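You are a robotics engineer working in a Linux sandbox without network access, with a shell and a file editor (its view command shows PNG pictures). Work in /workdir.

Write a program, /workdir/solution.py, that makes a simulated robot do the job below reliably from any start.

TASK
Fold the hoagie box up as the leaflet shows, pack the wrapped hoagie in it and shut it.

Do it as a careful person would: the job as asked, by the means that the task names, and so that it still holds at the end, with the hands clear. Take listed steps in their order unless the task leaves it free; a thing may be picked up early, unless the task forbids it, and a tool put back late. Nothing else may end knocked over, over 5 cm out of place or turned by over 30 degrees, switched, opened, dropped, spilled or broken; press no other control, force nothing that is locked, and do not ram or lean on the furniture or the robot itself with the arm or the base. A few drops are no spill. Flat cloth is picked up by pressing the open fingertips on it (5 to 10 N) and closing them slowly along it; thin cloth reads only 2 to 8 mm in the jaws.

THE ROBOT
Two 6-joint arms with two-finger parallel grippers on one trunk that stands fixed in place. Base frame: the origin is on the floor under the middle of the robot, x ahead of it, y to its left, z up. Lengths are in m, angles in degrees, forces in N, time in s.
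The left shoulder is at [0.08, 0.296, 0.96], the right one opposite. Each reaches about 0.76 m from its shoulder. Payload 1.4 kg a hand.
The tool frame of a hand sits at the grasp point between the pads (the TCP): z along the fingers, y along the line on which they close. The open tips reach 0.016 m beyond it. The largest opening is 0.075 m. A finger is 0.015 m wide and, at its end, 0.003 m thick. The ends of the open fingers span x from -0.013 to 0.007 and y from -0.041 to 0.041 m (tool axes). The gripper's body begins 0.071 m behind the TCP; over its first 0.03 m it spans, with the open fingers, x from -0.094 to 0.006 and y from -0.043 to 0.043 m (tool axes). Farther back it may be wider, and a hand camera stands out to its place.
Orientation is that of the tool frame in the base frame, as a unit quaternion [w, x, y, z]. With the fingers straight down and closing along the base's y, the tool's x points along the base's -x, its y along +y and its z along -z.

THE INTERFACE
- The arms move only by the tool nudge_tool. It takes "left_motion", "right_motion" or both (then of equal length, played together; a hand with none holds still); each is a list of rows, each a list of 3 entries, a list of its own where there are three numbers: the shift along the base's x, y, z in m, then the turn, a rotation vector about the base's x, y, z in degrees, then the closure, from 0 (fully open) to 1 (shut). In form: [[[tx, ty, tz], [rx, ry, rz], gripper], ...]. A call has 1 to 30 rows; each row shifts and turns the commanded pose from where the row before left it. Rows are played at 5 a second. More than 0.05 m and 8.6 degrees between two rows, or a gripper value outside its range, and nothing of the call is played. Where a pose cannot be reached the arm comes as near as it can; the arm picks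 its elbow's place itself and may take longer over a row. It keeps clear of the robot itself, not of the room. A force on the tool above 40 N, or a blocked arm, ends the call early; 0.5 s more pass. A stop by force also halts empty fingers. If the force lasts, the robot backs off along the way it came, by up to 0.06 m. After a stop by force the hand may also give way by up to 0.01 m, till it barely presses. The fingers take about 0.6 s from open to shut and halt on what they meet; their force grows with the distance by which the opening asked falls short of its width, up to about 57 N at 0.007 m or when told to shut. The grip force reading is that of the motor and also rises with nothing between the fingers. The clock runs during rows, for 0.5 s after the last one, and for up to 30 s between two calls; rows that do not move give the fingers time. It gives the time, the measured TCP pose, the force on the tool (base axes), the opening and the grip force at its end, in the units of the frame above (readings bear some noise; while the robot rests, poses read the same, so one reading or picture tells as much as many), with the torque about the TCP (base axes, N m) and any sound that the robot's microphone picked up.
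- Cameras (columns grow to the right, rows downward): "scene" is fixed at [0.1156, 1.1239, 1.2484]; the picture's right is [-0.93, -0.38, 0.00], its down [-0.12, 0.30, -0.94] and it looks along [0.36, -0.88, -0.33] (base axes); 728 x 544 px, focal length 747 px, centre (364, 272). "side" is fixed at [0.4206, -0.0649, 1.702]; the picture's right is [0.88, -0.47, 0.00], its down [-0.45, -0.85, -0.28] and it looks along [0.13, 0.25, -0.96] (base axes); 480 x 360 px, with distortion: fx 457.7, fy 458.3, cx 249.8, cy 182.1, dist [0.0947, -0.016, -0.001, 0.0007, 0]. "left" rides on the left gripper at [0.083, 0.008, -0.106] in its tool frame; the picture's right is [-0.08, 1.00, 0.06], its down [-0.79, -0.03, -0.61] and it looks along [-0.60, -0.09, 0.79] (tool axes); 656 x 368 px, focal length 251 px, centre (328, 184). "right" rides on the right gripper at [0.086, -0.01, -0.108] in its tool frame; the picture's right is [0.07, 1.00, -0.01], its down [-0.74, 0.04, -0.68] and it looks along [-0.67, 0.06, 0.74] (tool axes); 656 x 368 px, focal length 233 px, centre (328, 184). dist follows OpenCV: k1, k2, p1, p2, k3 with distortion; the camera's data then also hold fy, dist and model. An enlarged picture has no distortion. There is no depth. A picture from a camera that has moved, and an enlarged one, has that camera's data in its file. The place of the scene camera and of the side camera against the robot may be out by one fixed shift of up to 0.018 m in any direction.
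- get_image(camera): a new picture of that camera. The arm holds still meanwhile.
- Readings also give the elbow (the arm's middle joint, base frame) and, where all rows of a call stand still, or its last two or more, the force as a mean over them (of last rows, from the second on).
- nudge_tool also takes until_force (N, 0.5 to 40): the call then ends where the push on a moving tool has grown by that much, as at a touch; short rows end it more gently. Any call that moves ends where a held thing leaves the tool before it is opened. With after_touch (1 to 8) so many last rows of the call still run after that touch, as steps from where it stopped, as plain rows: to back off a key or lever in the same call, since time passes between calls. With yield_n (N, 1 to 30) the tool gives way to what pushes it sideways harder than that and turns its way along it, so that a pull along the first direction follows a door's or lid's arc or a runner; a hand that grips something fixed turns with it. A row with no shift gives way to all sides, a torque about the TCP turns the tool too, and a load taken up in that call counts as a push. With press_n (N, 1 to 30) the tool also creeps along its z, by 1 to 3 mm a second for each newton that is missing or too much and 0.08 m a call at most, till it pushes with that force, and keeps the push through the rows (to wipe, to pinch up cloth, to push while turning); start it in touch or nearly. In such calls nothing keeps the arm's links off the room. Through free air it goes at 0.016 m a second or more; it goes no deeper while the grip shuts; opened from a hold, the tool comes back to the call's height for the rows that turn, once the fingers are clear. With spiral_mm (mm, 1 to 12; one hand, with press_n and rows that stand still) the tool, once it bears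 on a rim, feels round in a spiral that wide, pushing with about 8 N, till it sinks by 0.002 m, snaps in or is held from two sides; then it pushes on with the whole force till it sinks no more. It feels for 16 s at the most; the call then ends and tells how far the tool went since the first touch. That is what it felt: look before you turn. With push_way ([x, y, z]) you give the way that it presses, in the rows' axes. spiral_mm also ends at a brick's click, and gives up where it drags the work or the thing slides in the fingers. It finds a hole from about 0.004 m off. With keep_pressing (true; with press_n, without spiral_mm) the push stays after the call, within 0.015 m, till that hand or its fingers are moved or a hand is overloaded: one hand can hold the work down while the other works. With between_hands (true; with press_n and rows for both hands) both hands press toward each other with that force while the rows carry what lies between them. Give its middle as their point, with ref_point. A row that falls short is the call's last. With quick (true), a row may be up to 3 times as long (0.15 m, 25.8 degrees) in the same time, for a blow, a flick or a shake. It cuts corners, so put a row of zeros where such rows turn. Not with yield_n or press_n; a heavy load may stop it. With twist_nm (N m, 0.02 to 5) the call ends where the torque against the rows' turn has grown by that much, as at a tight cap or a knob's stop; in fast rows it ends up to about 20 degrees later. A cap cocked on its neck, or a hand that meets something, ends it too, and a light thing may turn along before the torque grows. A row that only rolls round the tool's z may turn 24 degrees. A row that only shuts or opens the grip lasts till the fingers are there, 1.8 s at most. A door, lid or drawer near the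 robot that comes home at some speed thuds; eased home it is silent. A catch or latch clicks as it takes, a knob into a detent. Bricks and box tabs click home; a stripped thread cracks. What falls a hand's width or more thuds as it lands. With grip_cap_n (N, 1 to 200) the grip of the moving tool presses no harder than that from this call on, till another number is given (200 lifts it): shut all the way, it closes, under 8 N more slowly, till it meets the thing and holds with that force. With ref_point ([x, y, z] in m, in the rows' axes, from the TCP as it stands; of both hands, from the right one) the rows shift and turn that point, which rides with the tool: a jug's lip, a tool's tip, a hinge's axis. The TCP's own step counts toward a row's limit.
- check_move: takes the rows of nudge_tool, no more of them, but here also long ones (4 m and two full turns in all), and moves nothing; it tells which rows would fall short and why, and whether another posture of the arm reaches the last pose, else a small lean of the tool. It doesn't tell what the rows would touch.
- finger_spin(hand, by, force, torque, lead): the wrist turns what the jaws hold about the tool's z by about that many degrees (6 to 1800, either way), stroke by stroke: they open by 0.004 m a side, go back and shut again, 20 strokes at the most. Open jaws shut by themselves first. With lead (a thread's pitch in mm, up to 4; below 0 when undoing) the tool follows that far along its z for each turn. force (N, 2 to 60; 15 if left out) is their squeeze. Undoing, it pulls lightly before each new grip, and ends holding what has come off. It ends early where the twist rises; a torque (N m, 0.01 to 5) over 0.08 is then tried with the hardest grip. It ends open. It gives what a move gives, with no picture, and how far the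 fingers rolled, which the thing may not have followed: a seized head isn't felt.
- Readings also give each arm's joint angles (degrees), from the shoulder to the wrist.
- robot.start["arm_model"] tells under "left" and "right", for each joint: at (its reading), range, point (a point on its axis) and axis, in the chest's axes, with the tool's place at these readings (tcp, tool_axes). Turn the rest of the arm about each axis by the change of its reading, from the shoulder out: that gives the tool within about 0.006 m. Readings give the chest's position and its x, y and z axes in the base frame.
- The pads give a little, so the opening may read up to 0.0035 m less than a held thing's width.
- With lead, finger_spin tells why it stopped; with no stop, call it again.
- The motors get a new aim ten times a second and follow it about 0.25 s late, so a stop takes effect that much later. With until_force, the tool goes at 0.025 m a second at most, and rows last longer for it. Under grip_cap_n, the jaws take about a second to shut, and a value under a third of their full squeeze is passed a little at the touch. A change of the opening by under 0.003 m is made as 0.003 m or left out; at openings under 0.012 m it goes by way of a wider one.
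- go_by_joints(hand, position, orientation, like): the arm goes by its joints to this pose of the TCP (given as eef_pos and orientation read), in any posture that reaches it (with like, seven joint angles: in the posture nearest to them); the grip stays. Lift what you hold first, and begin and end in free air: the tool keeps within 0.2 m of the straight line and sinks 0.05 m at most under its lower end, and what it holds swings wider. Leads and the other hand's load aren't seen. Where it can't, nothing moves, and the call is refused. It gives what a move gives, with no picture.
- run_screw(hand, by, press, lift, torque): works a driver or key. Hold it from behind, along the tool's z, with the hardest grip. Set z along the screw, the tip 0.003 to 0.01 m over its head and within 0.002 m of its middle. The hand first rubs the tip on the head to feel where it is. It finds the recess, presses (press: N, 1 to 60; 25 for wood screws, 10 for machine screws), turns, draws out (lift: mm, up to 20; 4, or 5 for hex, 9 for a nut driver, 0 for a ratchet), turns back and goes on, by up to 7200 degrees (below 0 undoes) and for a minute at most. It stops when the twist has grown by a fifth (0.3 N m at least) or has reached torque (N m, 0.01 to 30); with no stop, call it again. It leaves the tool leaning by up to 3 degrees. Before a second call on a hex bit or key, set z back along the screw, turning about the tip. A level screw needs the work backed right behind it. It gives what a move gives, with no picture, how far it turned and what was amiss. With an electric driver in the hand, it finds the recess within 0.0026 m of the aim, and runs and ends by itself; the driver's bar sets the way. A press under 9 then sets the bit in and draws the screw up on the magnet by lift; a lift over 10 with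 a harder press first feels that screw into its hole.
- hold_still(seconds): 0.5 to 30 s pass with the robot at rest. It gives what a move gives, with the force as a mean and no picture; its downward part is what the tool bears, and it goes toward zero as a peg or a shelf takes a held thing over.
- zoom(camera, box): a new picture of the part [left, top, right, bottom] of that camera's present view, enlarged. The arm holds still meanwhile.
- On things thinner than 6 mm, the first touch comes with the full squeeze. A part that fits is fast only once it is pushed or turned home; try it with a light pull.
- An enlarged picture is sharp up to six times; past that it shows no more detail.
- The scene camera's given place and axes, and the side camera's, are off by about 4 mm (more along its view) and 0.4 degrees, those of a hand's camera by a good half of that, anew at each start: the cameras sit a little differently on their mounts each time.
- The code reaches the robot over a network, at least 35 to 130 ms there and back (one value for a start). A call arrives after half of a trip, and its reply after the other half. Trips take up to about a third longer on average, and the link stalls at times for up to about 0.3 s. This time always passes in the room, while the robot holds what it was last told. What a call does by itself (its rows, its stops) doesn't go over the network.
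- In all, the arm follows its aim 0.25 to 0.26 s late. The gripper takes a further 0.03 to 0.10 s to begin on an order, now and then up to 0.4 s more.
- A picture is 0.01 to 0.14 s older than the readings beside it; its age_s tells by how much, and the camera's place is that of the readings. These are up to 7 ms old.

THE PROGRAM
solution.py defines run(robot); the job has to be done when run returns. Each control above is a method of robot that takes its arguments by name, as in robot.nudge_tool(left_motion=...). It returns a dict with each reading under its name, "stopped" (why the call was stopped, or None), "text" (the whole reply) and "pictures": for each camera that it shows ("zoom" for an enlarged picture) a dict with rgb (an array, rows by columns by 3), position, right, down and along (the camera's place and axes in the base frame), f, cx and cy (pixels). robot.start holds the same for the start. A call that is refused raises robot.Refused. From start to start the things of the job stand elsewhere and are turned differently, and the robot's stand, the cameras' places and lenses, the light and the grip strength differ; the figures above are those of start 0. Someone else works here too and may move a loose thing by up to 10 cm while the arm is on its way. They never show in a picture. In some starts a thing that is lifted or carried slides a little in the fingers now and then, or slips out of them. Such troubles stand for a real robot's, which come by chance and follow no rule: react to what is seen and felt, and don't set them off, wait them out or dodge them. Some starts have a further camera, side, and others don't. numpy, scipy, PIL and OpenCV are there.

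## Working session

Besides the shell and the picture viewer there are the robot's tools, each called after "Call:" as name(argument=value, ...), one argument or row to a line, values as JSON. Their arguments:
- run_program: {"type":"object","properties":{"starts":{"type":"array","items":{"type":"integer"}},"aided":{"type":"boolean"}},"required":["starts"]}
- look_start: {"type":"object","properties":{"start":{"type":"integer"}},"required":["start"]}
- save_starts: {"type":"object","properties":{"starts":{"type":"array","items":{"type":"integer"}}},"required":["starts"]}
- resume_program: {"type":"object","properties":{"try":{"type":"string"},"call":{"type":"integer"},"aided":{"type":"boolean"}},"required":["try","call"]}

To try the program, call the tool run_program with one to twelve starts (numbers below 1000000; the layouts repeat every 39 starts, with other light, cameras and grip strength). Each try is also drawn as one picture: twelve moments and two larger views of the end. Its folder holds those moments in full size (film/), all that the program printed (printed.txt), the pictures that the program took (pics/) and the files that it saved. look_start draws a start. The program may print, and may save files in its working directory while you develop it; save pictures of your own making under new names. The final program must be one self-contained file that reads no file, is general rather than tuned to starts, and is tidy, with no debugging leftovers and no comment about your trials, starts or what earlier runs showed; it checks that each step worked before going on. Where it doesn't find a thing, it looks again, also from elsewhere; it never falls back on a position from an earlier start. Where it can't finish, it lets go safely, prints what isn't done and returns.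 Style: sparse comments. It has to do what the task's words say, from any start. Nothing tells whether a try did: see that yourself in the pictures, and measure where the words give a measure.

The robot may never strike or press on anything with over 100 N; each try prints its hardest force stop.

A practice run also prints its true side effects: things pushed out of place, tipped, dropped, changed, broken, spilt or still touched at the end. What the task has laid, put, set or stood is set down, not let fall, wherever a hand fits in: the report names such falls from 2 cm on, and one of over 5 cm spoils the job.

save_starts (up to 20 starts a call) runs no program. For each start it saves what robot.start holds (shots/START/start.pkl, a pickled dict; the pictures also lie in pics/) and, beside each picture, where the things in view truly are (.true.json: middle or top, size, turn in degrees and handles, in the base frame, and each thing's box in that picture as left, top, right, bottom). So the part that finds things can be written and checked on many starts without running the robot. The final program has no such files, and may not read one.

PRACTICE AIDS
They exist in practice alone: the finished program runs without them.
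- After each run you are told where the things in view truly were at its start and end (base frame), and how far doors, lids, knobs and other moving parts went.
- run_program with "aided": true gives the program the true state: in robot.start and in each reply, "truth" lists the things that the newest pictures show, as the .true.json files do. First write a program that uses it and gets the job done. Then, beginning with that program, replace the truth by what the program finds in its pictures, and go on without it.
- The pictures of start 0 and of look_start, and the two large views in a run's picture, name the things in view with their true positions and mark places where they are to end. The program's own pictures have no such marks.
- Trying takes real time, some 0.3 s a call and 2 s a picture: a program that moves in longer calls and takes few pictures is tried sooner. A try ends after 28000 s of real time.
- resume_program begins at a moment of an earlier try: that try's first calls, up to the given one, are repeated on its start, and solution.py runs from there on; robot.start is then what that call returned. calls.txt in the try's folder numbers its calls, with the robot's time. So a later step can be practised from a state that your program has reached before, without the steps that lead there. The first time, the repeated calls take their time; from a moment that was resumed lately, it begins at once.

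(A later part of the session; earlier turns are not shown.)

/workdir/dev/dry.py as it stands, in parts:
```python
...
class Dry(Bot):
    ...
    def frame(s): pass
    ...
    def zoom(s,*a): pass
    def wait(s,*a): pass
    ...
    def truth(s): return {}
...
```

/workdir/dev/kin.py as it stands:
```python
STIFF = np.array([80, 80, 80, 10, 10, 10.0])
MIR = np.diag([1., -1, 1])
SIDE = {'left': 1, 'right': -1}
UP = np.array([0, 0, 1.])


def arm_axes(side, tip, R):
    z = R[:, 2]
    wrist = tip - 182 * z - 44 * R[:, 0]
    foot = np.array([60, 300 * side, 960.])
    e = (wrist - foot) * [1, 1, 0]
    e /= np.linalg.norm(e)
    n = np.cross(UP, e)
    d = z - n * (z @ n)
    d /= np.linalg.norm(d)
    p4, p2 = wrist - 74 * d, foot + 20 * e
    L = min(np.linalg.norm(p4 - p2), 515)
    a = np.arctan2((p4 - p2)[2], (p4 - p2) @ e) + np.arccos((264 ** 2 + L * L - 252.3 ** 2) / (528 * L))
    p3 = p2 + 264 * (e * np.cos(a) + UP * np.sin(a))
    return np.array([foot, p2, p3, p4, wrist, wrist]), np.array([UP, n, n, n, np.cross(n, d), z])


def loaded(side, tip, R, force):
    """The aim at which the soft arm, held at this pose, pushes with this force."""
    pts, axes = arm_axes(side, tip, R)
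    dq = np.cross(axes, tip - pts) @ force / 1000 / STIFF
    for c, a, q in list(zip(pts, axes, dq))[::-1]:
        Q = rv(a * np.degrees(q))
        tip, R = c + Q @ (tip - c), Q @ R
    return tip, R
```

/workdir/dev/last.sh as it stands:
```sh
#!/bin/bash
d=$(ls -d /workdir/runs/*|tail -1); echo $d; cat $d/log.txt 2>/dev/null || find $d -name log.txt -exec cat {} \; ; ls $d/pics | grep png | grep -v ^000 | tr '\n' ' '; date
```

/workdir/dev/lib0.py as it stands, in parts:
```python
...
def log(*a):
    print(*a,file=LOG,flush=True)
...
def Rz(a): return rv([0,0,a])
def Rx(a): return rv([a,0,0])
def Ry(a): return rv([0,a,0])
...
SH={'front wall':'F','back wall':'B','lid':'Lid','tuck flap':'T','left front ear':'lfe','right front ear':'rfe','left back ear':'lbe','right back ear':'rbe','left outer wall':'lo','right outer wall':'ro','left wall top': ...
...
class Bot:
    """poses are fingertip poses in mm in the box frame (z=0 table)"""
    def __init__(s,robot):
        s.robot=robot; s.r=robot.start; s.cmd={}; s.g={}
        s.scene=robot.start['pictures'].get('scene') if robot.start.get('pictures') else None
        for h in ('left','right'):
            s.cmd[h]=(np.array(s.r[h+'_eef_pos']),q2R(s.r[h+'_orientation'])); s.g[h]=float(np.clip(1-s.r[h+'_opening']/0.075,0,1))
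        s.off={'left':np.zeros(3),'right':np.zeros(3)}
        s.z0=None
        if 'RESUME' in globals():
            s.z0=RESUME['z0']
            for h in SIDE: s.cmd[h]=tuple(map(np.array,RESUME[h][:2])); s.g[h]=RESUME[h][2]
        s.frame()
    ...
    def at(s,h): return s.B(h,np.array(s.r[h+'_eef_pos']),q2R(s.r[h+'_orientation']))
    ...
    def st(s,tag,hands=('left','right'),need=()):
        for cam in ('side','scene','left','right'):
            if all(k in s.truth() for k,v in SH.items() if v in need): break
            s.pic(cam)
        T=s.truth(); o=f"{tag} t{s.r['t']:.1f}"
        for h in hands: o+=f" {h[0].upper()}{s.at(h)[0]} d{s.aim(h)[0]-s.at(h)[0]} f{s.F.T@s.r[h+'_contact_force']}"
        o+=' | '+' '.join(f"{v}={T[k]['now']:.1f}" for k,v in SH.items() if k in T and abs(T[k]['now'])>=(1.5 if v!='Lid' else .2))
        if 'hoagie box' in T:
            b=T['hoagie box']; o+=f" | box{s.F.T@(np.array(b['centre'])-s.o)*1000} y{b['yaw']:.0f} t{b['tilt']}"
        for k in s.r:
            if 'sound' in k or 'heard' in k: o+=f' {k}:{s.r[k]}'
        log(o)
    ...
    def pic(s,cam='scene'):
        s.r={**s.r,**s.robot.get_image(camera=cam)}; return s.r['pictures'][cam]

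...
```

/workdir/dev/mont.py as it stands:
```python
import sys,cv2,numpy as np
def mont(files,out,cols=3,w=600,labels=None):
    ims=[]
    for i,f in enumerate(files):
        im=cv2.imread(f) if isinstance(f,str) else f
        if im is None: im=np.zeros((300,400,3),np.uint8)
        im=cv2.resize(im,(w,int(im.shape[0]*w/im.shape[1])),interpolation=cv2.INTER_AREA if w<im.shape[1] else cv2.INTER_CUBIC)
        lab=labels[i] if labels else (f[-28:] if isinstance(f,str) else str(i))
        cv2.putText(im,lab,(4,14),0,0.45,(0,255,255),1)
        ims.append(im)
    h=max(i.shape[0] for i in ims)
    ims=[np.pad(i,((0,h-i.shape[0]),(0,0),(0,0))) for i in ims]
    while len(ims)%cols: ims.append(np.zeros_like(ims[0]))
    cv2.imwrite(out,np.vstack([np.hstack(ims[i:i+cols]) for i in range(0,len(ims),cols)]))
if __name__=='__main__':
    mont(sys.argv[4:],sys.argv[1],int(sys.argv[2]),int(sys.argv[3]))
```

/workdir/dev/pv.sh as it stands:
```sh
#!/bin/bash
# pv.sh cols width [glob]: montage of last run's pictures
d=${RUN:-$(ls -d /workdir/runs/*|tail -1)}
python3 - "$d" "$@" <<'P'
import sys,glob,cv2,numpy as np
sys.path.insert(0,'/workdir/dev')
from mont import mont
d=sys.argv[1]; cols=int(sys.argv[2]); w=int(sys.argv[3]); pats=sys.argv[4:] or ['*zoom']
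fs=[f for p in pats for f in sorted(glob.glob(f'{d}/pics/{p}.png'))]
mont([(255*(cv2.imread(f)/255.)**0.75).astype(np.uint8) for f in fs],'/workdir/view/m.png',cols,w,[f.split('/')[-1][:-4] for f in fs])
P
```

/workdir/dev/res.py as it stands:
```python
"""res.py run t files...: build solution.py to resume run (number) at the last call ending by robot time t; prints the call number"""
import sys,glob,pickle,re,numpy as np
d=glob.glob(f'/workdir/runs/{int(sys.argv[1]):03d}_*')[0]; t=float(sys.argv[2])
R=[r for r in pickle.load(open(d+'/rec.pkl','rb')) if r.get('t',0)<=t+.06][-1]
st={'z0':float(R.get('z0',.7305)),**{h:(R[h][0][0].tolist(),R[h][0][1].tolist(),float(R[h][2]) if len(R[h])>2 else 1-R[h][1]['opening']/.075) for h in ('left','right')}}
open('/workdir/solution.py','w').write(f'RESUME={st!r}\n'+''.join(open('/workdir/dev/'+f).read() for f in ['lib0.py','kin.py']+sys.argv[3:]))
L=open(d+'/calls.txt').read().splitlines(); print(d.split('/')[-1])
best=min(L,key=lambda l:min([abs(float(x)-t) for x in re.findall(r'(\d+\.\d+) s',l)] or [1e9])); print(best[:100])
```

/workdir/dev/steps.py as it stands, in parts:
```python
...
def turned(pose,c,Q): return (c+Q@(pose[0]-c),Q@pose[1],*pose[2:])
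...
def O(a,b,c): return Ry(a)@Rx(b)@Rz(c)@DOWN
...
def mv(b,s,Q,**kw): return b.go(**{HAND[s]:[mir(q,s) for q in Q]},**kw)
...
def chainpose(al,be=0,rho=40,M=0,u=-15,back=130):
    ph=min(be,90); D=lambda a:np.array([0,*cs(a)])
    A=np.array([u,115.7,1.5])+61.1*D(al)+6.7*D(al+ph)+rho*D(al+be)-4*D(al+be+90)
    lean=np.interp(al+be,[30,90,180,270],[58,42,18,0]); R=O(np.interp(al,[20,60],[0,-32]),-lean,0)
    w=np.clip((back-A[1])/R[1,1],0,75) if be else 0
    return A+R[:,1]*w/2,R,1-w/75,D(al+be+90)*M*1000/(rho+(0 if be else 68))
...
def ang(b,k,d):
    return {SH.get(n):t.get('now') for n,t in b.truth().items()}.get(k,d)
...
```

Call:
resume_program(
  try="046_start10",
  call=61,
  aided=true,
)

```text
start 10: the program crashed; ended at 162 s after 22 calls; force stops 0; side effects: hoagie box front is still touched; picture: runs/048_start10/film.png
truly, at the start (base frame, m): hoagie box middle [0.439, 0.093, 0.732], turned -92.0 degrees; wrapped hoagie middle [0.616, -0.139, 0.753], turned -10.0 degrees; hoagie box inside top [0.443, 0.093, 0.733], turned -92.0 degrees; hoagie box right front ear middle [0.353, -0.04, 0.732], turned to -0.0 degrees (shut 90.0, open 0.0); hoagie box right inner wall middle [0.432, -0.12, 0.732], turned to 0.0 degrees (shut 90.0, open 0.0); hoagie box right wall top middle [0.433, -0.087, 0.732], turned to 0.0 degrees (shut 90.0, open 0.0); hoagie box right outer wall middle [0.435, -0.053, 0.732], turned to 0.0 degrees (shut 90.0, open 0.0); hoagie box left front ear middle [0.362, 0.231, 0.732], turned to -0.0 degrees (shut 90.0, open 0.0); hoagie box front wall middle [0.357, 0.096, 0.732], turned to -0.0 degrees (shut 90.0, open 0.0); hoagie box left outer wall middle [0.444, 0.24, 0.732], turned to -0.0 degrees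 (shut 90.0, open 0.0); hoagie box right back ear middle [0.516, -0.045, 0.732], turned to 0.0 degrees (shut 90.0, open 0.0); hoagie box left wall top middle [0.445, 0.273, 0.732], turned to 0.0 degrees (shut 90.0, open 0.0); hoagie box left inner wall middle [0.446, 0.307, 0.732], turned to 0.0 degrees (shut 90.0, open 0.0); hoagie box left back ear middle [0.525, 0.226, 0.732], turned to 0.0 degrees (shut 90.0, open 0.0); hoagie box back wall middle [0.522, 0.09, 0.732], turned to -0.0 degrees (shut 90.0, open 0.0); hoagie box right lid wing middle [0.6, -0.039, 0.732], turned to 0.0 degrees (shut 90.0, open 0.0)
truly, at the end (base frame, m): hoagie box middle [0.431, 0.109, 0.734], turned -87.0 degrees; wrapped hoagie middle [0.616, -0.139, 0.753], turned -10.0 degrees; hoagie box inside top [0.435, 0.109, 0.736], turned -87.0 degrees; hoagie box left inner wall middle [0.418, 0.322, 0.737], turned to -0.0 degrees (shut 90.0, open 0.0); hoagie box left wall top middle [0.42, 0.289, 0.737], turned to 0.0 degrees (shut 90.0, open 0.0); hoagie box front wall middle [0.378, 0.105, 0.765], turned to 87.2 degrees (shut 90.0, open 0.0); hoagie box right front ear middle [0.386, -0.03, 0.761], turned to 1.3 degrees (shut 90.0, open 0.0); hoagie box left outer wall middle [0.422, 0.255, 0.737], turned to -0.7 degrees (shut 90.0, open 0.0); hoagie box left front ear middle [0.393, 0.224, 0.767], turned to 78.1 degrees (shut 90.0, open 0.0); hoagie box right outer wall middle [0.44, -0.037, 0.732], turned to 1.2 degrees (shut 90.0, open 0.0); hoagie box left back ear middle [0.453, 0.226, 0.764], turned to 81.0 degrees (shut 90.0, open 0.0); hoagie box back wall middle [0.483, 0.112, 0.765], turned to 92.4 degrees (shut 90.0, open 0.0); hoagie box lid middle [0.489, 0.11, 0.845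], turned to -9.9 degrees (shut 90.0, open 0.0); hoagie box right lid wing middle [0.496, -0.016, 0.843], turned to 0.0 degrees (shut 90.0, open 0.0); hoagie box left lid wing middle [0.482, 0.237, 0.848], turned to -3.3 degrees (shut 90.0, open 0.0); hoagie box right back ear middle [0.504, -0.019, 0.761], turned to -34.9 degrees (shut 90.0, open 0.0)
truly, parts that move: hoagie box right front ear turns from 90 (shut) to 0 (open) degrees: -0 at the start, -0 to 1.3 on the way, 1.3 at the end; hoagie box right inner wall turns from 90 (shut) to 0 (open) degrees: 0 at the start, 0 to 0 on the way, 0 at the end; hoagie box right wall top turns from 90 (shut) to 0 (open) degrees: 0 at the start, 0 to 0.2 on the way, 0.2 at the end; hoagie box right outer wall turns from 90 (shut) to 0 (open) degrees: 0 at the start, 0 to 1.2 on the way, 1.2 at the end; hoagie box left front ear turns from 90 (shut) to 0 (open) degrees: -0 at the start, -0 to 78.1 on the way, 78.1 at the end; hoagie box front wall turns from 90 (shut) to 0 (open) degrees: -0 at the start, -0 to 87.2 on the way, 87.2 at the end; hoagie box left outer wall turns from 90 (shut) to 0 (open) degrees: -0 at the start, -0.7 to 0.8 on the way, -0.7 at the end; hoagie box right back ear turns from 90 (shut) to 0 (open) degrees: 0 at the start, -34.9 to 0 on the way, -34.9 at the end
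Traceback (most recent call last):
  File "solution.py", line 279, in run
    b=Bot(robot); b.pic('side'); b.frame(); go(b)
                                            ~~^^^
  File "solution.py", line 289, in go
    chainup(b,s)
    ~~~~~~~^^^^^
  File "solution.py", line 234, in chainup
    assert b.r[h+'_opening']>.001 or not b.r['t']
           ^^^^^^^^^^^^^^^^^^^^^^^^^^^^^^^^^^^^^^
AssertionError
```

```bash
cd /workdir && dev/last.sh
```

```text
/workdir/runs/048_start10
0 t123.6 R[-60 -56 54] d[-31 -27 -47] f[-1 -0 14] | F=86.5 B=91.6 Lid=-16.5 lfe=78.1 lbe=-34.8 rbe=-34.8 lw=29.5 | box[0 0 1] y-89 t0
N t125.4 R[-62 -57 52] d[-48 -56 -67] f[-1 -1 22] | F=86.4 B=91.6 Lid=-16.5 lfe=78.1 lbe=-34.8 rbe=-34.8 lw=29.5 | box[0 0 1] y-89 t0
 e-38 t131.9 L[73 141 27] d[-5 -1 -1] f[2 0 -0] | F=86.5 B=94.8 Lid=-16.4 lfe=78.1 lbe=-8.9 rbe=-34.9 lw=29.5 | box[0 0 1] y-89 t0
 e-10 t132.9 L[53 144 24] d[-4 -0 3] f[3 0 -1] | F=86.5 B=94.8 Lid=-16.4 lfe=78.1 lbe=22.4 rbe=-34.9 lw=29.5 | box[0 0 1] y-89 t0
 e17 t134.0 L[43 143 27] d[-12 -3 2] f[5 3 -2] | F=86.6 B=94.1 Lid=-16.3 lfe=78.1 lbe=37.1 rbe=-34.9 lw=29.5 | box[0 0 1] y-88 t0
 e45 t135.0 L[22 136 26] d[-4 -5 6] f[4 3 -1] | F=86.6 B=92.8 Lid=-15.9 lfe=78.1 lbe=68.1 rbe=-34.9 lw=29.5 | box[0 0 1] y-88 t0
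 e73 t136.1 L[15 121 30] d[-2 -3 4] f[1 2 -1] | F=86.5 B=92.6 Lid=-15.9 lfe=78.1 lbe=90.4 rbe=-34.9 lw=29.5 | box[0 0 1] y-88 t0
 e100 t137.1 L[17 107 32] d[-1 -3 4] f[1 2 -1] | F=86.5 B=90.7 Lid=-15.9 lfe=78.1 lbe=110.0 rbe=-34.9 lw=29.5 | box[0 0 1] y-88 t0
 e128 t138.2 L[26 92 31] d[1 0 5] f[-0 1 0] | F=86.5 B=84.4 Lid=-15.9 lfe=78.1 lbe=142.5 rbe=-34.9 lw=29.5 | box[0 0 1] y-88 t0
lbe t141.9 | F=86.5 B=84.4 Lid=-15.9 lfe=78.1 lbe=142.5 rbe=-34.9 lw=29.5 | box[0 0 1] y-88 t0
lbe t144.1 | F=86.5 B=84.4 Lid=-15.9 lfe=78.1 lbe=81.1 rbe=-34.9 lw=29.5 | box[0 0 1] y-88 t0
0.0021
wing t153.6 L[66 132 124] d[-7 -0 -2] f[-2 -1 1] | F=86.2 B=92.7 Lid=-2.5 lfe=78.1 lbe=81.0 rbe=-34.9 lw=-16.3 | box[2 -2 1] y-89 t0
   SHORT left  row 2 (row 2: joint 4 at its end (1 is at the shoulder); short by 0.014 m and 0.0 degrees)
wing t156.3 | F=86.2 B=92.6 Lid=-9.8 lfe=78.1 lbe=81.0 rbe=-34.9 lw=-3.3 | box[2 -2 1] y-89 t0
   SHORT left  row 11 (row 11: joint 4 at its end (1 is at the shoulder); short by 0.015 m and 8.0 degrees)
lifted t159.1 | F=87.2 B=92.4 Lid=-9.9 lfe=78.1 rbe=-34.9 lw=-3.3 | box[-3 -1 3] y-87 t1
pinch t162.2 L[-22 218 51] d[2 -0 1] f[3 2 -2] | F=87.2 B=92.4 Lid=-9.9 lfe=78.1 lbe=81.0 rbe=-34.9 lw=-3.3 | box[-3 -1 3] y-87 t1
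0.0
089_side.png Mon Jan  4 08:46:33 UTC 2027
```

```bash
cd /workdir
cat > dev/e24.py <<'E'
def run(robot):
    b=Bot(robot); b.pic('side'); b.frame(); go(b)
def go(b):
    s=1; h='left'; o='right'; G=(*b.at(o),1); F0=ang(b,'F',86); P=chainpinch
    def H(F=F0,N=0,roll=0,tilt=0,up=0):
        q=turned(G,np.array([-52.5,0,1.5]),Ry(F-F0)); q=turned(turned(q,np.array([52.5,0,0.]),Ry(tilt)),np.array([0,-247,0.]),Rx(roll))
        return (q[0]+[0,0,up],q[1],1,np.array([0,0,-N]))
    R=Rz(20)@P(0,32)[1]
    b.go(left=[([-20,250,100],R,.3),([-35,280,36],R,.3)],right=[H(roll=6,tilt=5,N=-1)]); b.st('lifted',[]); log(b.truth()['left inner wall']['centre'][2]*1000-b.o[2]*1000)
    mv(b,s,[([-20,228,36],R,.3),([-20,218,45],R,.3)],step=15); mv(b,s,[([-20,218,45],R,1)]); b.st('pinch',[h]); log(b.r[h+'_opening'])
    assert b.r[h+'_opening']>.001 or not b.r['t']
    b.go(left=[P(30,M=.15,u=-20)],right=[H(N=3)],step=8); b.go(right=[H(N=22)],step=10); b.st('down',[h]); b.frame()
    mv(b,s,[P(a,M=.15,u=-20) for a in (50,68)],step=15); b.wait(2); b.st('68',[h])
    mv(b,s,[P(45,u=-20),P(45,g=.4,u=-20)]); mv(b,s,[P(45,g=.4,back=45,u=-20)]); b.st('off',[]); b.frame()
    q=chainpose(15); mv(b,s,[(q[0]+[0,45,10],q[1],1),q])
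    mv(b,s,[chainpose(a,M=.15) for a in (35,50,65,80,90)],step=15); b.st('90',[]); assert ang(b,'lo',90)>70
    C=lambda e,**k:chainpose(90,e,M=.15,back=np.interp(e,[110,150],[128,120]),**k)
    mv(b,s,[C(e) for e in (20,45,70,90)],step=12); b.st('roll',['left'])
    for e in (110,130,155): mv(b,s,[C(e)],step=12); b.st(str(e),['left'])
    q=chainpose(90,180,back=117); mv(b,s,[(*q[:2],1)],step=12); b.st('180',['left']); log(b.r['left_opening'])
    mv(b,s,[(*q[:2],.5)]); b.st('loose',[]); b.zoom([0,110,50],60)
E
python3 dev/res.py 48 156.3 steps.py walls.py e24.py
```

```text
048_start10
80 156.3 s nudge_tool
```

Call:
resume_program(
  try="048_start10",
  call=80,
  aided=true,
)

```text
start 10: the program ran to its end; ended at 188 s after 20 calls; force stops 0; side effects: hoagie box front is still touched; picture: runs/049_start10/film.png
truly, at the start (base frame, m): hoagie box middle [0.439, 0.093, 0.732], turned -92.0 degrees; wrapped hoagie middle [0.616, -0.139, 0.753], turned -10.0 degrees; hoagie box inside top [0.443, 0.093, 0.733], turned -92.0 degrees; hoagie box right front ear middle [0.353, -0.04, 0.732], turned to -0.0 degrees (shut 90.0, open 0.0); hoagie box right inner wall middle [0.432, -0.12, 0.732], turned to 0.0 degrees (shut 90.0, open 0.0); hoagie box right wall top middle [0.433, -0.087, 0.732], turned to 0.0 degrees (shut 90.0, open 0.0); hoagie box right outer wall middle [0.435, -0.053, 0.732], turned to 0.0 degrees (shut 90.0, open 0.0); hoagie box left front ear middle [0.362, 0.231, 0.732], turned to -0.0 degrees (shut 90.0, open 0.0); hoagie box front wall middle [0.357, 0.096, 0.732], turned to -0.0 degrees (shut 90.0, open 0.0); hoagie box left outer wall middle [0.444, 0.24, 0.732], turned to -0.0 degrees (shut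 90.0, open 0.0); hoagie box right back ear middle [0.516, -0.045, 0.732], turned to 0.0 degrees (shut 90.0, open 0.0); hoagie box left wall top middle [0.445, 0.273, 0.732], turned to 0.0 degrees (shut 90.0, open 0.0); hoagie box left inner wall middle [0.446, 0.307, 0.732], turned to 0.0 degrees (shut 90.0, open 0.0); hoagie box left back ear middle [0.525, 0.226, 0.732], turned to 0.0 degrees (shut 90.0, open 0.0); hoagie box back wall middle [0.522, 0.09, 0.732], turned to -0.0 degrees (shut 90.0, open 0.0); hoagie box right lid wing middle [0.6, -0.039, 0.732], turned to 0.0 degrees (shut 90.0, open 0.0)
truly, at the end (base frame, m): hoagie box middle [0.428, 0.105, 0.732], turned -92.0 degrees; wrapped hoagie middle [0.616, -0.139, 0.753], turned -10.0 degrees; hoagie box inside top [0.432, 0.105, 0.733], turned -92.0 degrees; hoagie box left front ear middle [0.402, 0.219, 0.762], turned to 89.5 degrees (shut 90.0, open 0.0); hoagie box left inner wall middle [0.433, 0.214, 0.765], turned to 109.1 degrees (shut 90.0, open 0.0); hoagie box left outer wall middle [0.433, 0.221, 0.762], turned to 89.8 degrees (shut 90.0, open 0.0); hoagie box left wall top middle [0.433, 0.218, 0.794], turned to 69.5 degrees (shut 90.0, open 0.0); hoagie box left back ear middle [0.464, 0.216, 0.762], turned to 89.5 degrees (shut 90.0, open 0.0); hoagie box front wall middle [0.374, 0.107, 0.762], turned to 87.2 degrees (shut 90.0, open 0.0); hoagie box right front ear middle [0.37, -0.028, 0.761], turned to 1.4 degrees (shut 90.0, open 0.0); hoagie box left lid wing middle [0.503, 0.229, 0.842], turned to -3.3 degrees (shut 90.0, open 0.0); hoagie box right outer wall middle [0.423, -0.041, 0.732], turned to 0.7 degrees (shut 90.0, open 0.0); hoagie box back wall middle [0.483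, 0.103, 0.762], turned to 86.0 degrees (shut 90.0, open 0.0); hoagie box lid middle [0.497, 0.102, 0.842], turned to -10.1 degrees (shut 90.0, open 0.0); hoagie box right back ear middle [0.491, -0.029, 0.76], turned to -35.3 degrees (shut 90.0, open 0.0); hoagie box right wall top middle [0.422, -0.075, 0.732], turned to 0.2 degrees (shut 90.0, open 0.0)
truly, parts that move: hoagie box right front ear turns from 90 (shut) to 0 (open) degrees: -0 at the start, -0 to 1.4 on the way, 1.4 at the end; hoagie box right inner wall turns from 90 (shut) to 0 (open) degrees: 0 at the start, 0 to 0 on the way, 0 at the end; hoagie box right wall top turns from 90 (shut) to 0 (open) degrees: 0 at the start, 0 to 0.2 on the way, 0.2 at the end; hoagie box right outer wall turns from 90 (shut) to 0 (open) degrees: 0 at the start, 0 to 2.2 on the way, 0.7 at the end; hoagie box left front ear turns from 90 (shut) to 0 (open) degrees: -0 at the start, -0 to 89.9 on the way, 89.5 at the end; hoagie box front wall turns from 90 (shut) to 0 (open) degrees: -0 at the start, -0 to 92.7 on the way, 87.2 at the end; hoagie box left outer wall turns from 90 (shut) to 0 (open) degrees: -0 at the start, -5.1 to 90.4 on the way, 89.8 at the end; hoagie box right back ear turns from 90 (shut) to 0 (open) degrees: 0 at the start, -35.3 to 0 on the way, -35.3 at the end
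```

```bash
cd /workdir && dev/last.sh
```

```text
/workdir/runs/049_start10
lifted t159.9 | F=78.8 B=92.4 Lid=-9.9 lfe=78.1 rbe=-34.1 ro=2.2 | box[-5 -8 18] y-88 t12
28.5
pinch t162.8 L[-21 214 49] d[1 4 -4] f[1 0 1] | F=78.9 B=92.3 Lid=-10.0 lfe=78.0 lbe=81.0 rbe=-34.8 lo=-5.1 lt=12.4 li=22.6 | box[-8 -10 16] y-88 t12
0.0021
down t167.1 L[-10 214 59] d[-10 -8 3] f[0 -1 -2] | F=88.4 B=89.6 Lid=-10.0 lfe=78.6 lbe=81.4 rbe=-35.3 lo=24.5 lt=2.0 li=5.6 lw=-3.3 | box[-8 -3 1] y-93 t0
68 t171.6 L[-30 169 97] d[10 -19 7] f[0 4 3] | F=92.7 B=87.4 Lid=-10.0 lfe=88.0 lbe=83.7 rbe=-35.3 lo=47.7 lt=10.3 li=16.1 lw=-3.3 | box[-4 1 5] y-91 t5
off t174.5 | F=87.9 B=87.4 Lid=-10.1 lfe=78.1 rbe=-35.3 lo=22.6 lt=1.8 li=8.3 lw=-3.3 | box[0 0 1] y-92 t0
   SHORT left  row 4 (row 4: joint 4 at its end (1 is at the shoulder); short by 0.01 m and 2.0 degrees)
90 t179.2 | F=87.7 B=85.9 Lid=-10.1 lfe=88.6 lbe=88.4 rbe=-35.3 lo=82.6 lt=6.4 li=12.9 lw=-3.3 | box[0 0 1] y-92 t0
roll t181.9 L[-17 103 55] d[-9 0 -9] f[0 -0 1] | F=87.8 B=85.9 Lid=-10.1 lfe=89.0 lbe=88.9 rbe=-35.3 lo=86.1 lt=87.5 li=21.0 lw=-3.3 | box[0 0 1] y-92 t0
110 t183.0 L[-18 105 44] d[-9 4 -10] f[0 -1 3] | F=87.8 B=85.9 Lid=-10.1 lfe=89.0 lbe=88.9 rbe=-35.3 lo=85.9 lt=82.7 li=44.6 lw=-3.3 | box[0 0 1] y-92 t0
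130 t184.3 L[-19 111 30] d[-8 4 -6] f[0 -1 1] | F=87.9 B=85.9 Lid=-10.1 lfe=89.3 lbe=89.3 rbe=-35.3 lo=88.8 lt=97.7 li=51.9 lw=-3.3 | box[0 0 1] y-92 t0
155 t185.2 L[-18 110 27] d[-6 14 -8] f[-0 -2 1] | F=87.9 B=86.0 Lid=-10.1 lfe=89.4 lbe=89.4 rbe=-35.3 lo=89.0 lt=97.8 li=63.0 lw=-3.3 | box[0 0 1] y-92 t0
180 t186.2 L[-17 110 26] d[2 1 -4] f[-3 2 8] | F=86.8 B=86.0 Lid=-10.1 lfe=89.9 lbe=89.9 rbe=-35.3 lo=90.4 lt=70.2 li=109.9 lw=-3.3 | box[0 0 1] y-92 t0
0.0085
   SHORT left  row 1 (row 1: the arm can't take that pose from this posture; short by 0.0 m and 3.0 degrees)
loose t187.7 | F=87.1 B=86.0 Lid=-10.1 lfe=89.5 lbe=89.5 rbe=-35.3 lo=89.8 lt=69.5 li=109.1 lw=-3.3 | box[0 0 1] y-92 t0
113_side.png 134_scene.png 135_zoom.png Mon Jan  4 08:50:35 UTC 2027
```

View /workdir/runs/049_start10/pics/135_zoom.png

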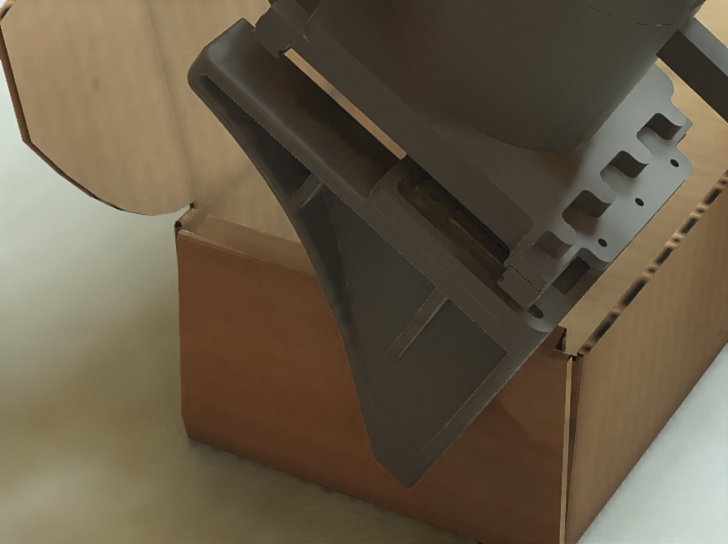

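```bash
cd /workdir && tail -8 runs/049_start10/calls.txt; cat runs/049_start10/printed.txt | tail -5; ls runs/049_start10
```

```text
93 181.9 s nudge_tool
94 183.0 s nudge_tool
95 184.3 s nudge_tool
96 185.2 s nudge_tool
97 186.2 s nudge_tool
98 187.7 s nudge_tool
99 187.8 s get_image
100 188.0 s zoom
calls.txt
film
film.png
log.txt
pics
printed.txt
rec.pkl
solution.py
```

```bash
cd /workdir
cat > dev/e25.py <<'E'
def extra(b): log('   K',{k:v for k,v in b.r.items() if not k.startswith(('left_','right_','chest')) and k not in ('truth','text','pictures','t')})
def run(robot):
    b=Bot(robot); b.pic('side'); b.frame(); go(b)
def go(b):
    s=1; extra(b)
    q=chainpose(90,180,back=117); mv(b,s,[(*q[:2],1)],step=12); b.st('180',['left']); extra(b); log(b.r['text'][:200],'...',b.r['text'][-300:])
    mv(b,s,[(*q[:2],.5)]); b.st('loose',[]); extra(b); R=q[1]
    mv(b,s,[([-25,112,85],R,.5),([-15,112,85],R,1),([-5,111,70],R,1)]); b.st('up',[]); b.zoom([0,110,50],45)
    for N in (3,8,16,25):
        mv(b,s,[([-5,111,65],R,1,np.array([0,0,-N]))],step=8); b.st(f'N{N}',['left']); extra(b)
    mv(b,s,[([-5,111,75],R,1),([-40,130,130],R,1)]); b.st('up',[]); b.zoom([0,110,50],45)
E
python3 dev/res.py 49 185.2 steps.py walls.py e25.py
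```

```text
049_start10
96 185.2 s nudge_tool
```

Call:
resume_program(
  try="049_start10",
  call=96,
  aided=true,
)

```text
start 10: the program ran to its end; ended at 200 s after 12 calls; force stops 0; side effects: hoagie box front is still touched; picture: runs/050_start10/film.png
truly, at the start (base frame, m): hoagie box middle [0.439, 0.093, 0.732], turned -92.0 degrees; wrapped hoagie middle [0.616, -0.139, 0.753], turned -10.0 degrees; hoagie box inside top [0.443, 0.093, 0.733], turned -92.0 degrees; hoagie box right front ear middle [0.353, -0.04, 0.732], turned to -0.0 degrees (shut 90.0, open 0.0); hoagie box right inner wall middle [0.432, -0.12, 0.732], turned to 0.0 degrees (shut 90.0, open 0.0); hoagie box right wall top middle [0.433, -0.087, 0.732], turned to 0.0 degrees (shut 90.0, open 0.0); hoagie box right outer wall middle [0.435, -0.053, 0.732], turned to 0.0 degrees (shut 90.0, open 0.0); hoagie box left front ear middle [0.362, 0.231, 0.732], turned to -0.0 degrees (shut 90.0, open 0.0); hoagie box front wall middle [0.357, 0.096, 0.732], turned to -0.0 degrees (shut 90.0, open 0.0); hoagie box left outer wall middle [0.444, 0.24, 0.732], turned to -0.0 degrees (shut 90.0, open 0.0); hoagie box right back ear middle [0.516, -0.045, 0.732], turned to 0.0 degrees (shut 90.0, open 0.0); hoagie box left wall top middle [0.445, 0.273, 0.732], turned to 0.0 degrees (shut 90.0, open 0.0); hoagie box left inner wall middle [0.446, 0.307, 0.732], turned to 0.0 degrees (shut 90.0, open 0.0); hoagie box left back ear middle [0.525, 0.226, 0.732], turned to 0.0 degrees (shut 90.0, open 0.0); hoagie box back wall middle [0.522, 0.09, 0.732], turned to -0.0 degrees (shut 90.0, open 0.0); hoagie box right lid wing middle [0.6, -0.039, 0.732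], turned to 0.0 degrees (shut 90.0, open 0.0)
truly, at the end (base frame, m): hoagie box middle [0.429, 0.105, 0.732], turned -92.0 degrees; wrapped hoagie middle [0.616, -0.139, 0.753], turned -10.0 degrees; hoagie box inside top [0.433, 0.105, 0.733], turned -92.0 degrees; hoagie box front wall middle [0.375, 0.107, 0.762], turned to 87.6 degrees (shut 90.0, open 0.0); hoagie box right front ear middle [0.371, -0.028, 0.761], turned to 1.4 degrees (shut 90.0, open 0.0); hoagie box left inner wall middle [0.433, 0.232, 0.795], turned to 58.9 degrees (shut 90.0, open 0.0); hoagie box left wall top middle [0.434, 0.261, 0.781], turned to 52.2 degrees (shut 90.0, open 0.0); hoagie box left front ear middle [0.402, 0.221, 0.762], turned to 84.0 degrees (shut 90.0, open 0.0); hoagie box left lid wing middle [0.501, 0.23, 0.842], turned to -3.3 degrees (shut 90.0, open 0.0); hoagie box right outer wall middle [0.423, -0.041, 0.732], turned to 0.7 degrees (shut 90.0, open 0.0); hoagie box left outer wall middle [0.433, 0.242, 0.755], turned to 48.4 degrees (shut 90.0, open 0.0); hoagie box back wall middle [0.483, 0.104, 0.762], turned to 87.2 degrees (shut 90.0, open 0.0); hoagie box left back ear middle [0.464, 0.219, 0.762], turned to 83.6 degrees (shut 90.0, open 0.0); hoagie box lid middle [0.495, 0.103, 0.842], turned to -10.1 degrees (shut 90.0, open 0.0); hoagie box right lid wing middle [0.491, -0.024, 0.842], turned to 0.0 degrees (shut 90.0, open 0.0); hoagie box right back ear middle [0.491, -0.028, 0.76], turned to -35.3 degrees (shut 90.0, open 0.0)
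truly, parts that move: hoagie box right front ear turns from 90 (shut) to 0 (open) degrees: -0 at the start, -0 to 1.4 on the way, 1.4 at the end; hoagie box right inner wall turns from 90 (shut) to 0 (open) degrees: 0 at the start, 0 to 0 on the way, 0 at the end; hoagie box right wall top turns from 90 (shut) to 0 (open) degrees: 0 at the start, 0 to 0.2 on the way, 0.2 at the end; hoagie box right outer wall turns from 90 (shut) to 0 (open) degrees: 0 at the start, 0 to 2.2 on the way, 0.7 at the end; hoagie box left front ear turns from 90 (shut) to 0 (open) degrees: -0 at the start, -0 to 89.9 on the way, 84 at the end; hoagie box front wall turns from 90 (shut) to 0 (open) degrees: -0 at the start, -0 to 92.7 on the way, 87.6 at the end; hoagie box left outer wall turns from 90 (shut) to 0 (open) degrees: -0 at the start, -5.1 to 90.4 on the way, 48.4 at the end; hoagie box right back ear turns from 90 (shut) to 0 (open) degrees: 0 at the start, -35.3 to 0 on the way, -35.3 at the end
```

```bash
cd /workdir && dev/last.sh; dev/pv.sh 2 500
```

```text
/workdir/runs/050_start10
   K {'stopped': None, "left joints allow a turn about the tool's z of": [130.0, -110.0], 'arm_model': {'left': {'at': [24.25, 4.57, 0.0, 92.22, 83.13, 90.22, 24.31], 'range': [[-148.0, 173.0], [-88.0, 118.0], [0.0, 0.0], [2.0, 175.0], [-88.0, 88.0], [2.0, 178.0], [-118.0, 118.0]], 'point': [[0.06, 0.3, -0.0409], [0.0782, 0.2918, 0.0], [0.0782, 0.2918, 0.0], [0.0974, 0.2831, 0.2632], [0.3257, 0.1803, 0.2938], [0.3618, 0.164, 0.2198], [0.3259, 0.1804, 0.1845]], 'axis': [[0.0, 0.0, -1.0], [0.4107, 0.9118, 0.0], [0.0, 0.0, 0.0], [0.4107, 0.9118, 0.0], [0.4107, 0.9118, 0.0], [0.9118, -0.4107, 0.0014], [-0.0029, -0.003, 1.0]], 'slides': [False, False, False, False, False, False, False], 'tcp':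 [0.2823, 0.1807, 0.0534], 'tool_axes': [[-1.0, -0.0011, -0.0029], [-0.0011, 1.0, 0.003], [0.0029, 0.003, -1.0]]}, 'right': {'at': [29.49, 13.17, 0.0, 91.56, 75.29, 89.78, 29.49], 'range': [[-148.0, 173.0], [-88.0, 118.0], [0.0, 0.0], [2.0, 175.0], [-88.0, 88.0], [2.0, 178.0], [-118.0, 118.0]], 'point': [[0.06, -0.3, -0.0409], [0.0774, -0.2901, 0.0], [0.0774, -0.2901, 0.0], [0.1297, -0.2605, 0.2571], [0.3493, -0.1364, 0.2528], [0.3836, -0.117, 0.1788], [0.3492, -0.1363, 0.1435]], 'axis': [[0.0, 0.0, 1.0], [-0.4923, 0.8704, 0.0], [0.0, 0.0, 0.0], [-0.4923, 0.8704, 0.0], [-0.4923, 0.8704, 0.0], [-0.8704, -0.4923, 0.0004], [-0.0022, 0.0031, -1.0]], 'slides': [False, False, False, False, False, False, False], 'tcp': [0.3049, -0.1359, 0.0126], 'tool_axes': [[-1.0, 0.0, 0.0022], [0.0, 1.0, 0.0031], [-0.0022, 0.0031, -1.0]]}}, 'taken': ''}
180 t186.4 L[-16 110 26] d[1 1 -4] f[-4 2 7] | F=86.8 B=86.0 Lid=-10.1 lfe=89.9 lbe=89.9 rbe=-35.3 lo=90.4 lt=70.0 li=110.0 lw=-3.3 | box[1 0 1] y-92 t0
   K {'stopped': None, "left joints allow a turn about the tool's z of": [130.0, -110.0]}
t: 186.4
left_eef_pos: [0.4077, 0.2165, 0.7703]
left_orientation: [0.271, 0.005, 0.962, -0.03]
left_contact_force: [-4.1, 2.6, 7.3]
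left_moment: [-0.51, 0.49, 0.06]
left_opening: 0.0085
left_gripper_f ... 
right_gripper_force: 54.0
right_joint angles: [47.3, 44.7, 0.0, 84.3, 36.6, 77.9, -38.0]
right_elbow: [0.2001, -0.1491, 1.148]
left joints allow a turn about the tool's z of: [130.0, -110.0]
chest position: [-0.0005, -0.0, 0.96]
chest axes: [[1.0, 0.0, 0.0004], [0.0, 1.0, 0.0], [-0.0004, 0.0, 1.0]]
   SHORT left  row 1 (row 1: the arm can't take that pose from this posture; short by 0.0 m and 3.0 degrees)
loose t188.3 | F=87.2 B=86.0 Lid=-10.1 lfe=89.3 lbe=89.2 rbe=-35.3 lo=88.4 lt=70.0 li=90.6 lw=-3.3 | box[1 0 1] y-92 t0
   K {'stopped': None, 'left hand out of reach, approached as far as the arm can': "row 1 (row 1: the arm can't take that pose from this posture; short by 0.0 m and 3.0 degrees)", "left joints allow a turn about the tool's z of": [130.0, -110.0]}
up t190.1 | F=87.4 B=86.0 Lid=-10.1 lfe=83.9 lbe=82.8 rbe=-35.3 lo=49.1 lt=56.0 li=63.2 lw=-3.3 | box[1 0 1] y-92 t0
N3 t191.6 L[-6 114 66] d[-12 -0 -11] f[-4 -0 8] | F=87.4 B=86.1 Lid=-10.1 lfe=83.9 lbe=82.8 rbe=-35.3 lo=49.1 lt=56.0 li=63.4 lw=-3.3 | box[1 0 1] y-92 t0
   K {'stopped': None, "left joints allow a turn about the tool's z of": [130.0, -110.0]}
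N8 t193.1 L[-7 114 65] d[-35 3 -25] f[-2 -0 14] | F=87.5 B=86.3 Lid=-10.1 lfe=84.0 lbe=83.0 rbe=-35.3 lo=49.0 lt=56.0 li=63.6 lw=-3.3 | box[1 0 1] y-92 t0
   K {'stopped': None, "left joints allow a turn about the tool's z of": [130.0, -110.0]}
N16 t194.9 L[-8 115 63] d[-72 9 -43] f[-2 -1 20] | F=87.5 B=86.8 Lid=-10.1 lfe=83.9 lbe=83.3 rbe=-35.3 lo=48.8 lt=56.0 li=64.0 lw=-3.3 | box[1 0 1] y-92 t0
   K {'stopped': None, "left joints allow a turn about the tool's z of": [130.0, -110.0]}
N25 t197.0 L[-15 117 56] d[-110 16 -52] f[-1 -0 25] | F=87.5 B=87.1 Lid=-10.1 lfe=83.9 lbe=83.6 rbe=-35.3 lo=48.6 lt=56.0 li=64.2 lw=-3.3 | box[1 0 1] y-92 t0
   K {'stopped': None, "left joints allow a turn about the tool's z of": [130.0, -110.0]}
up t199.4 | F=87.6 B=87.2 Lid=-10.1 lfe=84.0 lbe=83.6 rbe=-35.3 lo=48.4 lt=52.2 li=58.9 lw=-3.3 | box[1 0 1] y-92 t0
133_side.png 137_scene.png 138_zoom.png 144_zoom.png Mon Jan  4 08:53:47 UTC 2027
```

```bash
cd /workdir && cat > dev/e25.py <<'E'
def extra(b):
    k={k:v for k,v in b.r.items() if not k.startswith(('left','right','chest')) and k not in ('truth','text','pictures','t','arm_model','taken') and v}
    log('     op',b.r['left_opening'],b.r['left_gripper_force'],k or '')
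def run(robot):
    b=Bot(robot); b.pic('side'); b.frame(); go(b)
def go(b):
    s=1; R=chainpose(90,180)[1]
    for w in (26,22,18,15,12):
        mv(b,s,[([-15,117-w/2,20],R,1-w/75)],step=12); b.st(f'w{w}',['left']); extra(b)
    for N in (4,8):
        mv(b,s,[([-15,112,20],R,1)],grip_cap_n=N); b.st(f'N{N}',['left']); extra(b)
    for z,N in ((14,6),(8,12)):
        mv(b,s,[([-15,112,z],R,1,np.array([0,0,-N]))],step=6); b.st(f'z{z}',['left']); extra(b)
    b.pic('left')
    mv(b,s,[([-15,112,20],R,.4)]); b.st('loose',[]); extra(b)
E
python3 dev/res.py 49 185.2 steps.py walls.py e25.py; sed -i 's/if k in T and abs(T\[k\]\[.now.\])>=(1.5 if v!=.Lid. else .2))/if k in T and abs(T[k]["now"]-s.last.get(k,0))>=.4)/; s/^        s.z0=None$/        s.z0=None; s.last={}/' dev/lib0.py; python3 - <<'E'
s=open('/workdir/dev/lib0.py').read()
s=s.replace("        if 'hoagie box' in T:\n            b=T['hoagie box']; o+=","        s.last.update({k:T[k]['now'] for k in SH if k in T and abs(T[k]['now']-s.last.get(k,0))>=.4})\n        if 'hoagie box' in T:\n            b=T['hoagie box']; o+=")
open('/workdir/dev/lib0.py','w').write(s)
E
grep -n "s.last" dev/lib0.py; python3 dev/res.py 49 185.2 steps.py walls.py e25.py
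```

```text
049_start10
96 185.2 s nudge_tool
27:        s.z0=None; s.last={}
90:        o+=' | '+' '.join(f"{v}={T[k]['now']:.1f}" for k,v in SH.items() if k in T and abs(T[k]["now"]-s.last.get(k,0))>=.4)
91:        s.last.update({k:T[k]['now'] for k in SH if k in T and abs(T[k]['now']-s.last.get(k,0))>=.4})
049_start10
96 185.2 s nudge_tool
```

Call:
resume_program(
  try="049_start10",
  call=96,
  aided=true,
)

```text
start 10: the program ran to its end; ended at 200 s after 12 calls; force stops 0; side effects: hoagie box front is still touched; picture: runs/051_start10/film.png
truly, at the start (base frame, m): hoagie box middle [0.439, 0.093, 0.732], turned -92.0 degrees; wrapped hoagie middle [0.616, -0.139, 0.753], turned -10.0 degrees; hoagie box inside top [0.443, 0.093, 0.733], turned -92.0 degrees; hoagie box right front ear middle [0.353, -0.04, 0.732], turned to -0.0 degrees (shut 90.0, open 0.0); hoagie box right inner wall middle [0.432, -0.12, 0.732], turned to 0.0 degrees (shut 90.0, open 0.0); hoagie box right wall top middle [0.433, -0.087, 0.732], turned to 0.0 degrees (shut 90.0, open 0.0); hoagie box right outer wall middle [0.435, -0.053, 0.732], turned to 0.0 degrees (shut 90.0, open 0.0); hoagie box left front ear middle [0.362, 0.231, 0.732], turned to -0.0 degrees (shut 90.0, open 0.0); hoagie box front wall middle [0.357, 0.096, 0.732], turned to -0.0 degrees (shut 90.0, open 0.0); hoagie box left outer wall middle [0.444, 0.24, 0.732], turned to -0.0 degrees (shut 90.0, open 0.0); hoagie box right back ear middle [0.516, -0.045, 0.732], turned to 0.0 degrees (shut 90.0, open 0.0); hoagie box left wall top middle [0.445, 0.273, 0.732], turned to 0.0 degrees (shut 90.0, open 0.0); hoagie box left inner wall middle [0.446, 0.307, 0.732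], turned to 0.0 degrees (shut 90.0, open 0.0); hoagie box left back ear middle [0.525, 0.226, 0.732], turned to 0.0 degrees (shut 90.0, open 0.0); hoagie box back wall middle [0.522, 0.09, 0.732], turned to -0.0 degrees (shut 90.0, open 0.0); hoagie box right lid wing middle [0.6, -0.039, 0.732], turned to 0.0 degrees (shut 90.0, open 0.0)
truly, at the end (base frame, m): hoagie box middle [0.427, 0.104, 0.732], turned -91.0 degrees; wrapped hoagie middle [0.616, -0.139, 0.753], turned -10.0 degrees; hoagie box inside top [0.431, 0.104, 0.733], turned -91.0 degrees; hoagie box left front ear middle [0.4, 0.218, 0.762], turned to 89.5 degrees (shut 90.0, open 0.0); hoagie box left outer wall middle [0.43, 0.22, 0.762], turned to 89.6 degrees (shut 90.0, open 0.0); hoagie box left inner wall middle [0.43, 0.213, 0.764], turned to 99.6 degrees (shut 90.0, open 0.0); hoagie box left wall top middle [0.43, 0.217, 0.793], turned to 79.6 degrees (shut 90.0, open 0.0); hoagie box left back ear middle [0.461, 0.216, 0.762], turned to 89.5 degrees (shut 90.0, open 0.0); hoagie box front wall middle [0.374, 0.106, 0.762], turned to 88.0 degrees (shut 90.0, open 0.0); hoagie box right front ear middle [0.372, -0.03, 0.761], turned to 1.4 degrees (shut 90.0, open 0.0); hoagie box left lid wing middle [0.498, 0.23, 0.842], turned to -3.3 degrees (shut 90.0, open 0.0); hoagie box right outer wall middle [0.424, -0.042, 0.732], turned to 0.7 degrees (shut 90.0, open 0.0); hoagie box back wall middle [0.481, 0.103, 0.762], turned to 87.7 degrees (shut 90.0, open 0.0); hoagie box lid middle [0.494, 0.103, 0.842], turned to -10.2 degrees (shut 90.0, open 0.0); hoagie box right lid wing middle [0.491, -0.024, 0.843], turned to 0.0 degrees (shut 90.0, open 0.0); hoagie box right back ear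 middle [0.492, -0.028, 0.76], turned to -35.3 degrees (shut 90.0, open 0.0)
truly, parts that move: hoagie box right front ear turns from 90 (shut) to 0 (open) degrees: -0 at the start, -0 to 1.4 on the way, 1.4 at the end; hoagie box right inner wall turns from 90 (shut) to 0 (open) degrees: 0 at the start, 0 to 0 on the way, 0 at the end; hoagie box right wall top turns from 90 (shut) to 0 (open) degrees: 0 at the start, 0 to 0.2 on the way, 0.2 at the end; hoagie box right outer wall turns from 90 (shut) to 0 (open) degrees: 0 at the start, 0 to 0.8 on the way, 0.7 at the end; hoagie box left front ear turns from 90 (shut) to 0 (open) degrees: -0 at the start, -0 to 90 on the way, 89.5 at the end; hoagie box front wall turns from 90 (shut) to 0 (open) degrees: -0 at the start, -0 to 88 on the way, 88 at the end; hoagie box left outer wall turns from 90 (shut) to 0 (open) degrees: -0 at the start, -0 to 90.4 on the way, 89.6 at the end; hoagie box right back ear turns from 90 (shut) to 0 (open) degrees: 0 at the start, -35.3 to 0 on the way, -35.3 at the end
```

```bash
cd /workdir && dev/last.sh
```

```text
/workdir/runs/051_start10
w26 t186.9 L[-15 104 22] d[-0 0 -2] f[-2 0 2] | F=87.9 B=86.0 Lid=-10.1 lfe=89.5 rfe=1.4 lbe=89.5 rbe=-35.3 lo=90.0 ro=0.8 lt=94.4 li=66.4 lw=-3.3 | box[0 0 1] y-92 t0
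     op 0.0262 2.8 
   STOP stopped in row 1 (left hand): the held thing left the tool; the commanded pose is now the measured one
w22 t188.4 L[-14 106 23] d[0 0 0] f[-0 1 -1] | lo=89.2 lt=77.2 li=89.1 | box[-0 1 1] y-92 t0
     op 0.0223 1.5 {'stopped': 'stopped in row 1 (left hand): the held thing left the tool; the commanded pose is now the measured one', 'stopped in row 1 (left hand)': 'the held thing left the tool; the commanded pose is now the measured one'}
w18 t189.3 L[-14 107 22] d[-1 1 -2] f[-1 3 2] | lfe=90.0 lbe=90.1 lo=90.4 lt=72.9 li=97.8 | box[0 0 1] y-92 t0
     op 0.0172 9.3 
w15 t190.6 L[-14 108 23] d[-1 2 -3] f[-0 1 1] | lt=70.0 li=103.6 | box[1 0 1] y-92 t0
     op 0.0151 6.8 
   STOP stopped in row 1 (left hand): the held thing left the tool; the commanded pose is now the measured one
w12 t192.2 L[-13 110 23] d[0 0 0] f[-1 0 1] | lt=68.6 li=110.2 | box[1 0 1] y-92 t0
     op 0.0109 4.7 {'stopped': 'stopped in row 1 (left hand): the held thing left the tool; the commanded pose is now the measured one', 'stopped in row 1 (left hand)': 'the held thing left the tool; the commanded pose is now the measured one'}
N4 t193.1 L[-13 110 22] d[-2 2 -2] f[-1 1 1] |  | box[1 0 1] y-92 t0
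     op 0.0111 5.1 
N8 t194.1 L[-13 111 22] d[-2 1 -2] f[1 1 4] | lt=70.1 | box[1 -1 1] y-92 t0
     op 0.0098 25.1 
z14 t196.2 L[-13 110 19] d[-29 7 -22] f[-3 0 8] | lt=79.5 li=100.8 | box[1 -1 1] y-92 t0 heard:click, click
     op 0.0102 6.4 {'heard': 'click, click'}
z8 t198.1 L[-15 111 9] d[-57 11 -32] f[1 0 11] |  | box[1 -1 1] y-92 t0
     op 0.0101 5.4 
loose t199.7 | B=87.7 lfe=89.5 lbe=89.5 lo=89.6 li=99.6 | box[-1 -1 1] y-91 t0
     op 0.0449 0.0 
134_side.png 145_left.png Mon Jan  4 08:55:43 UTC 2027
```

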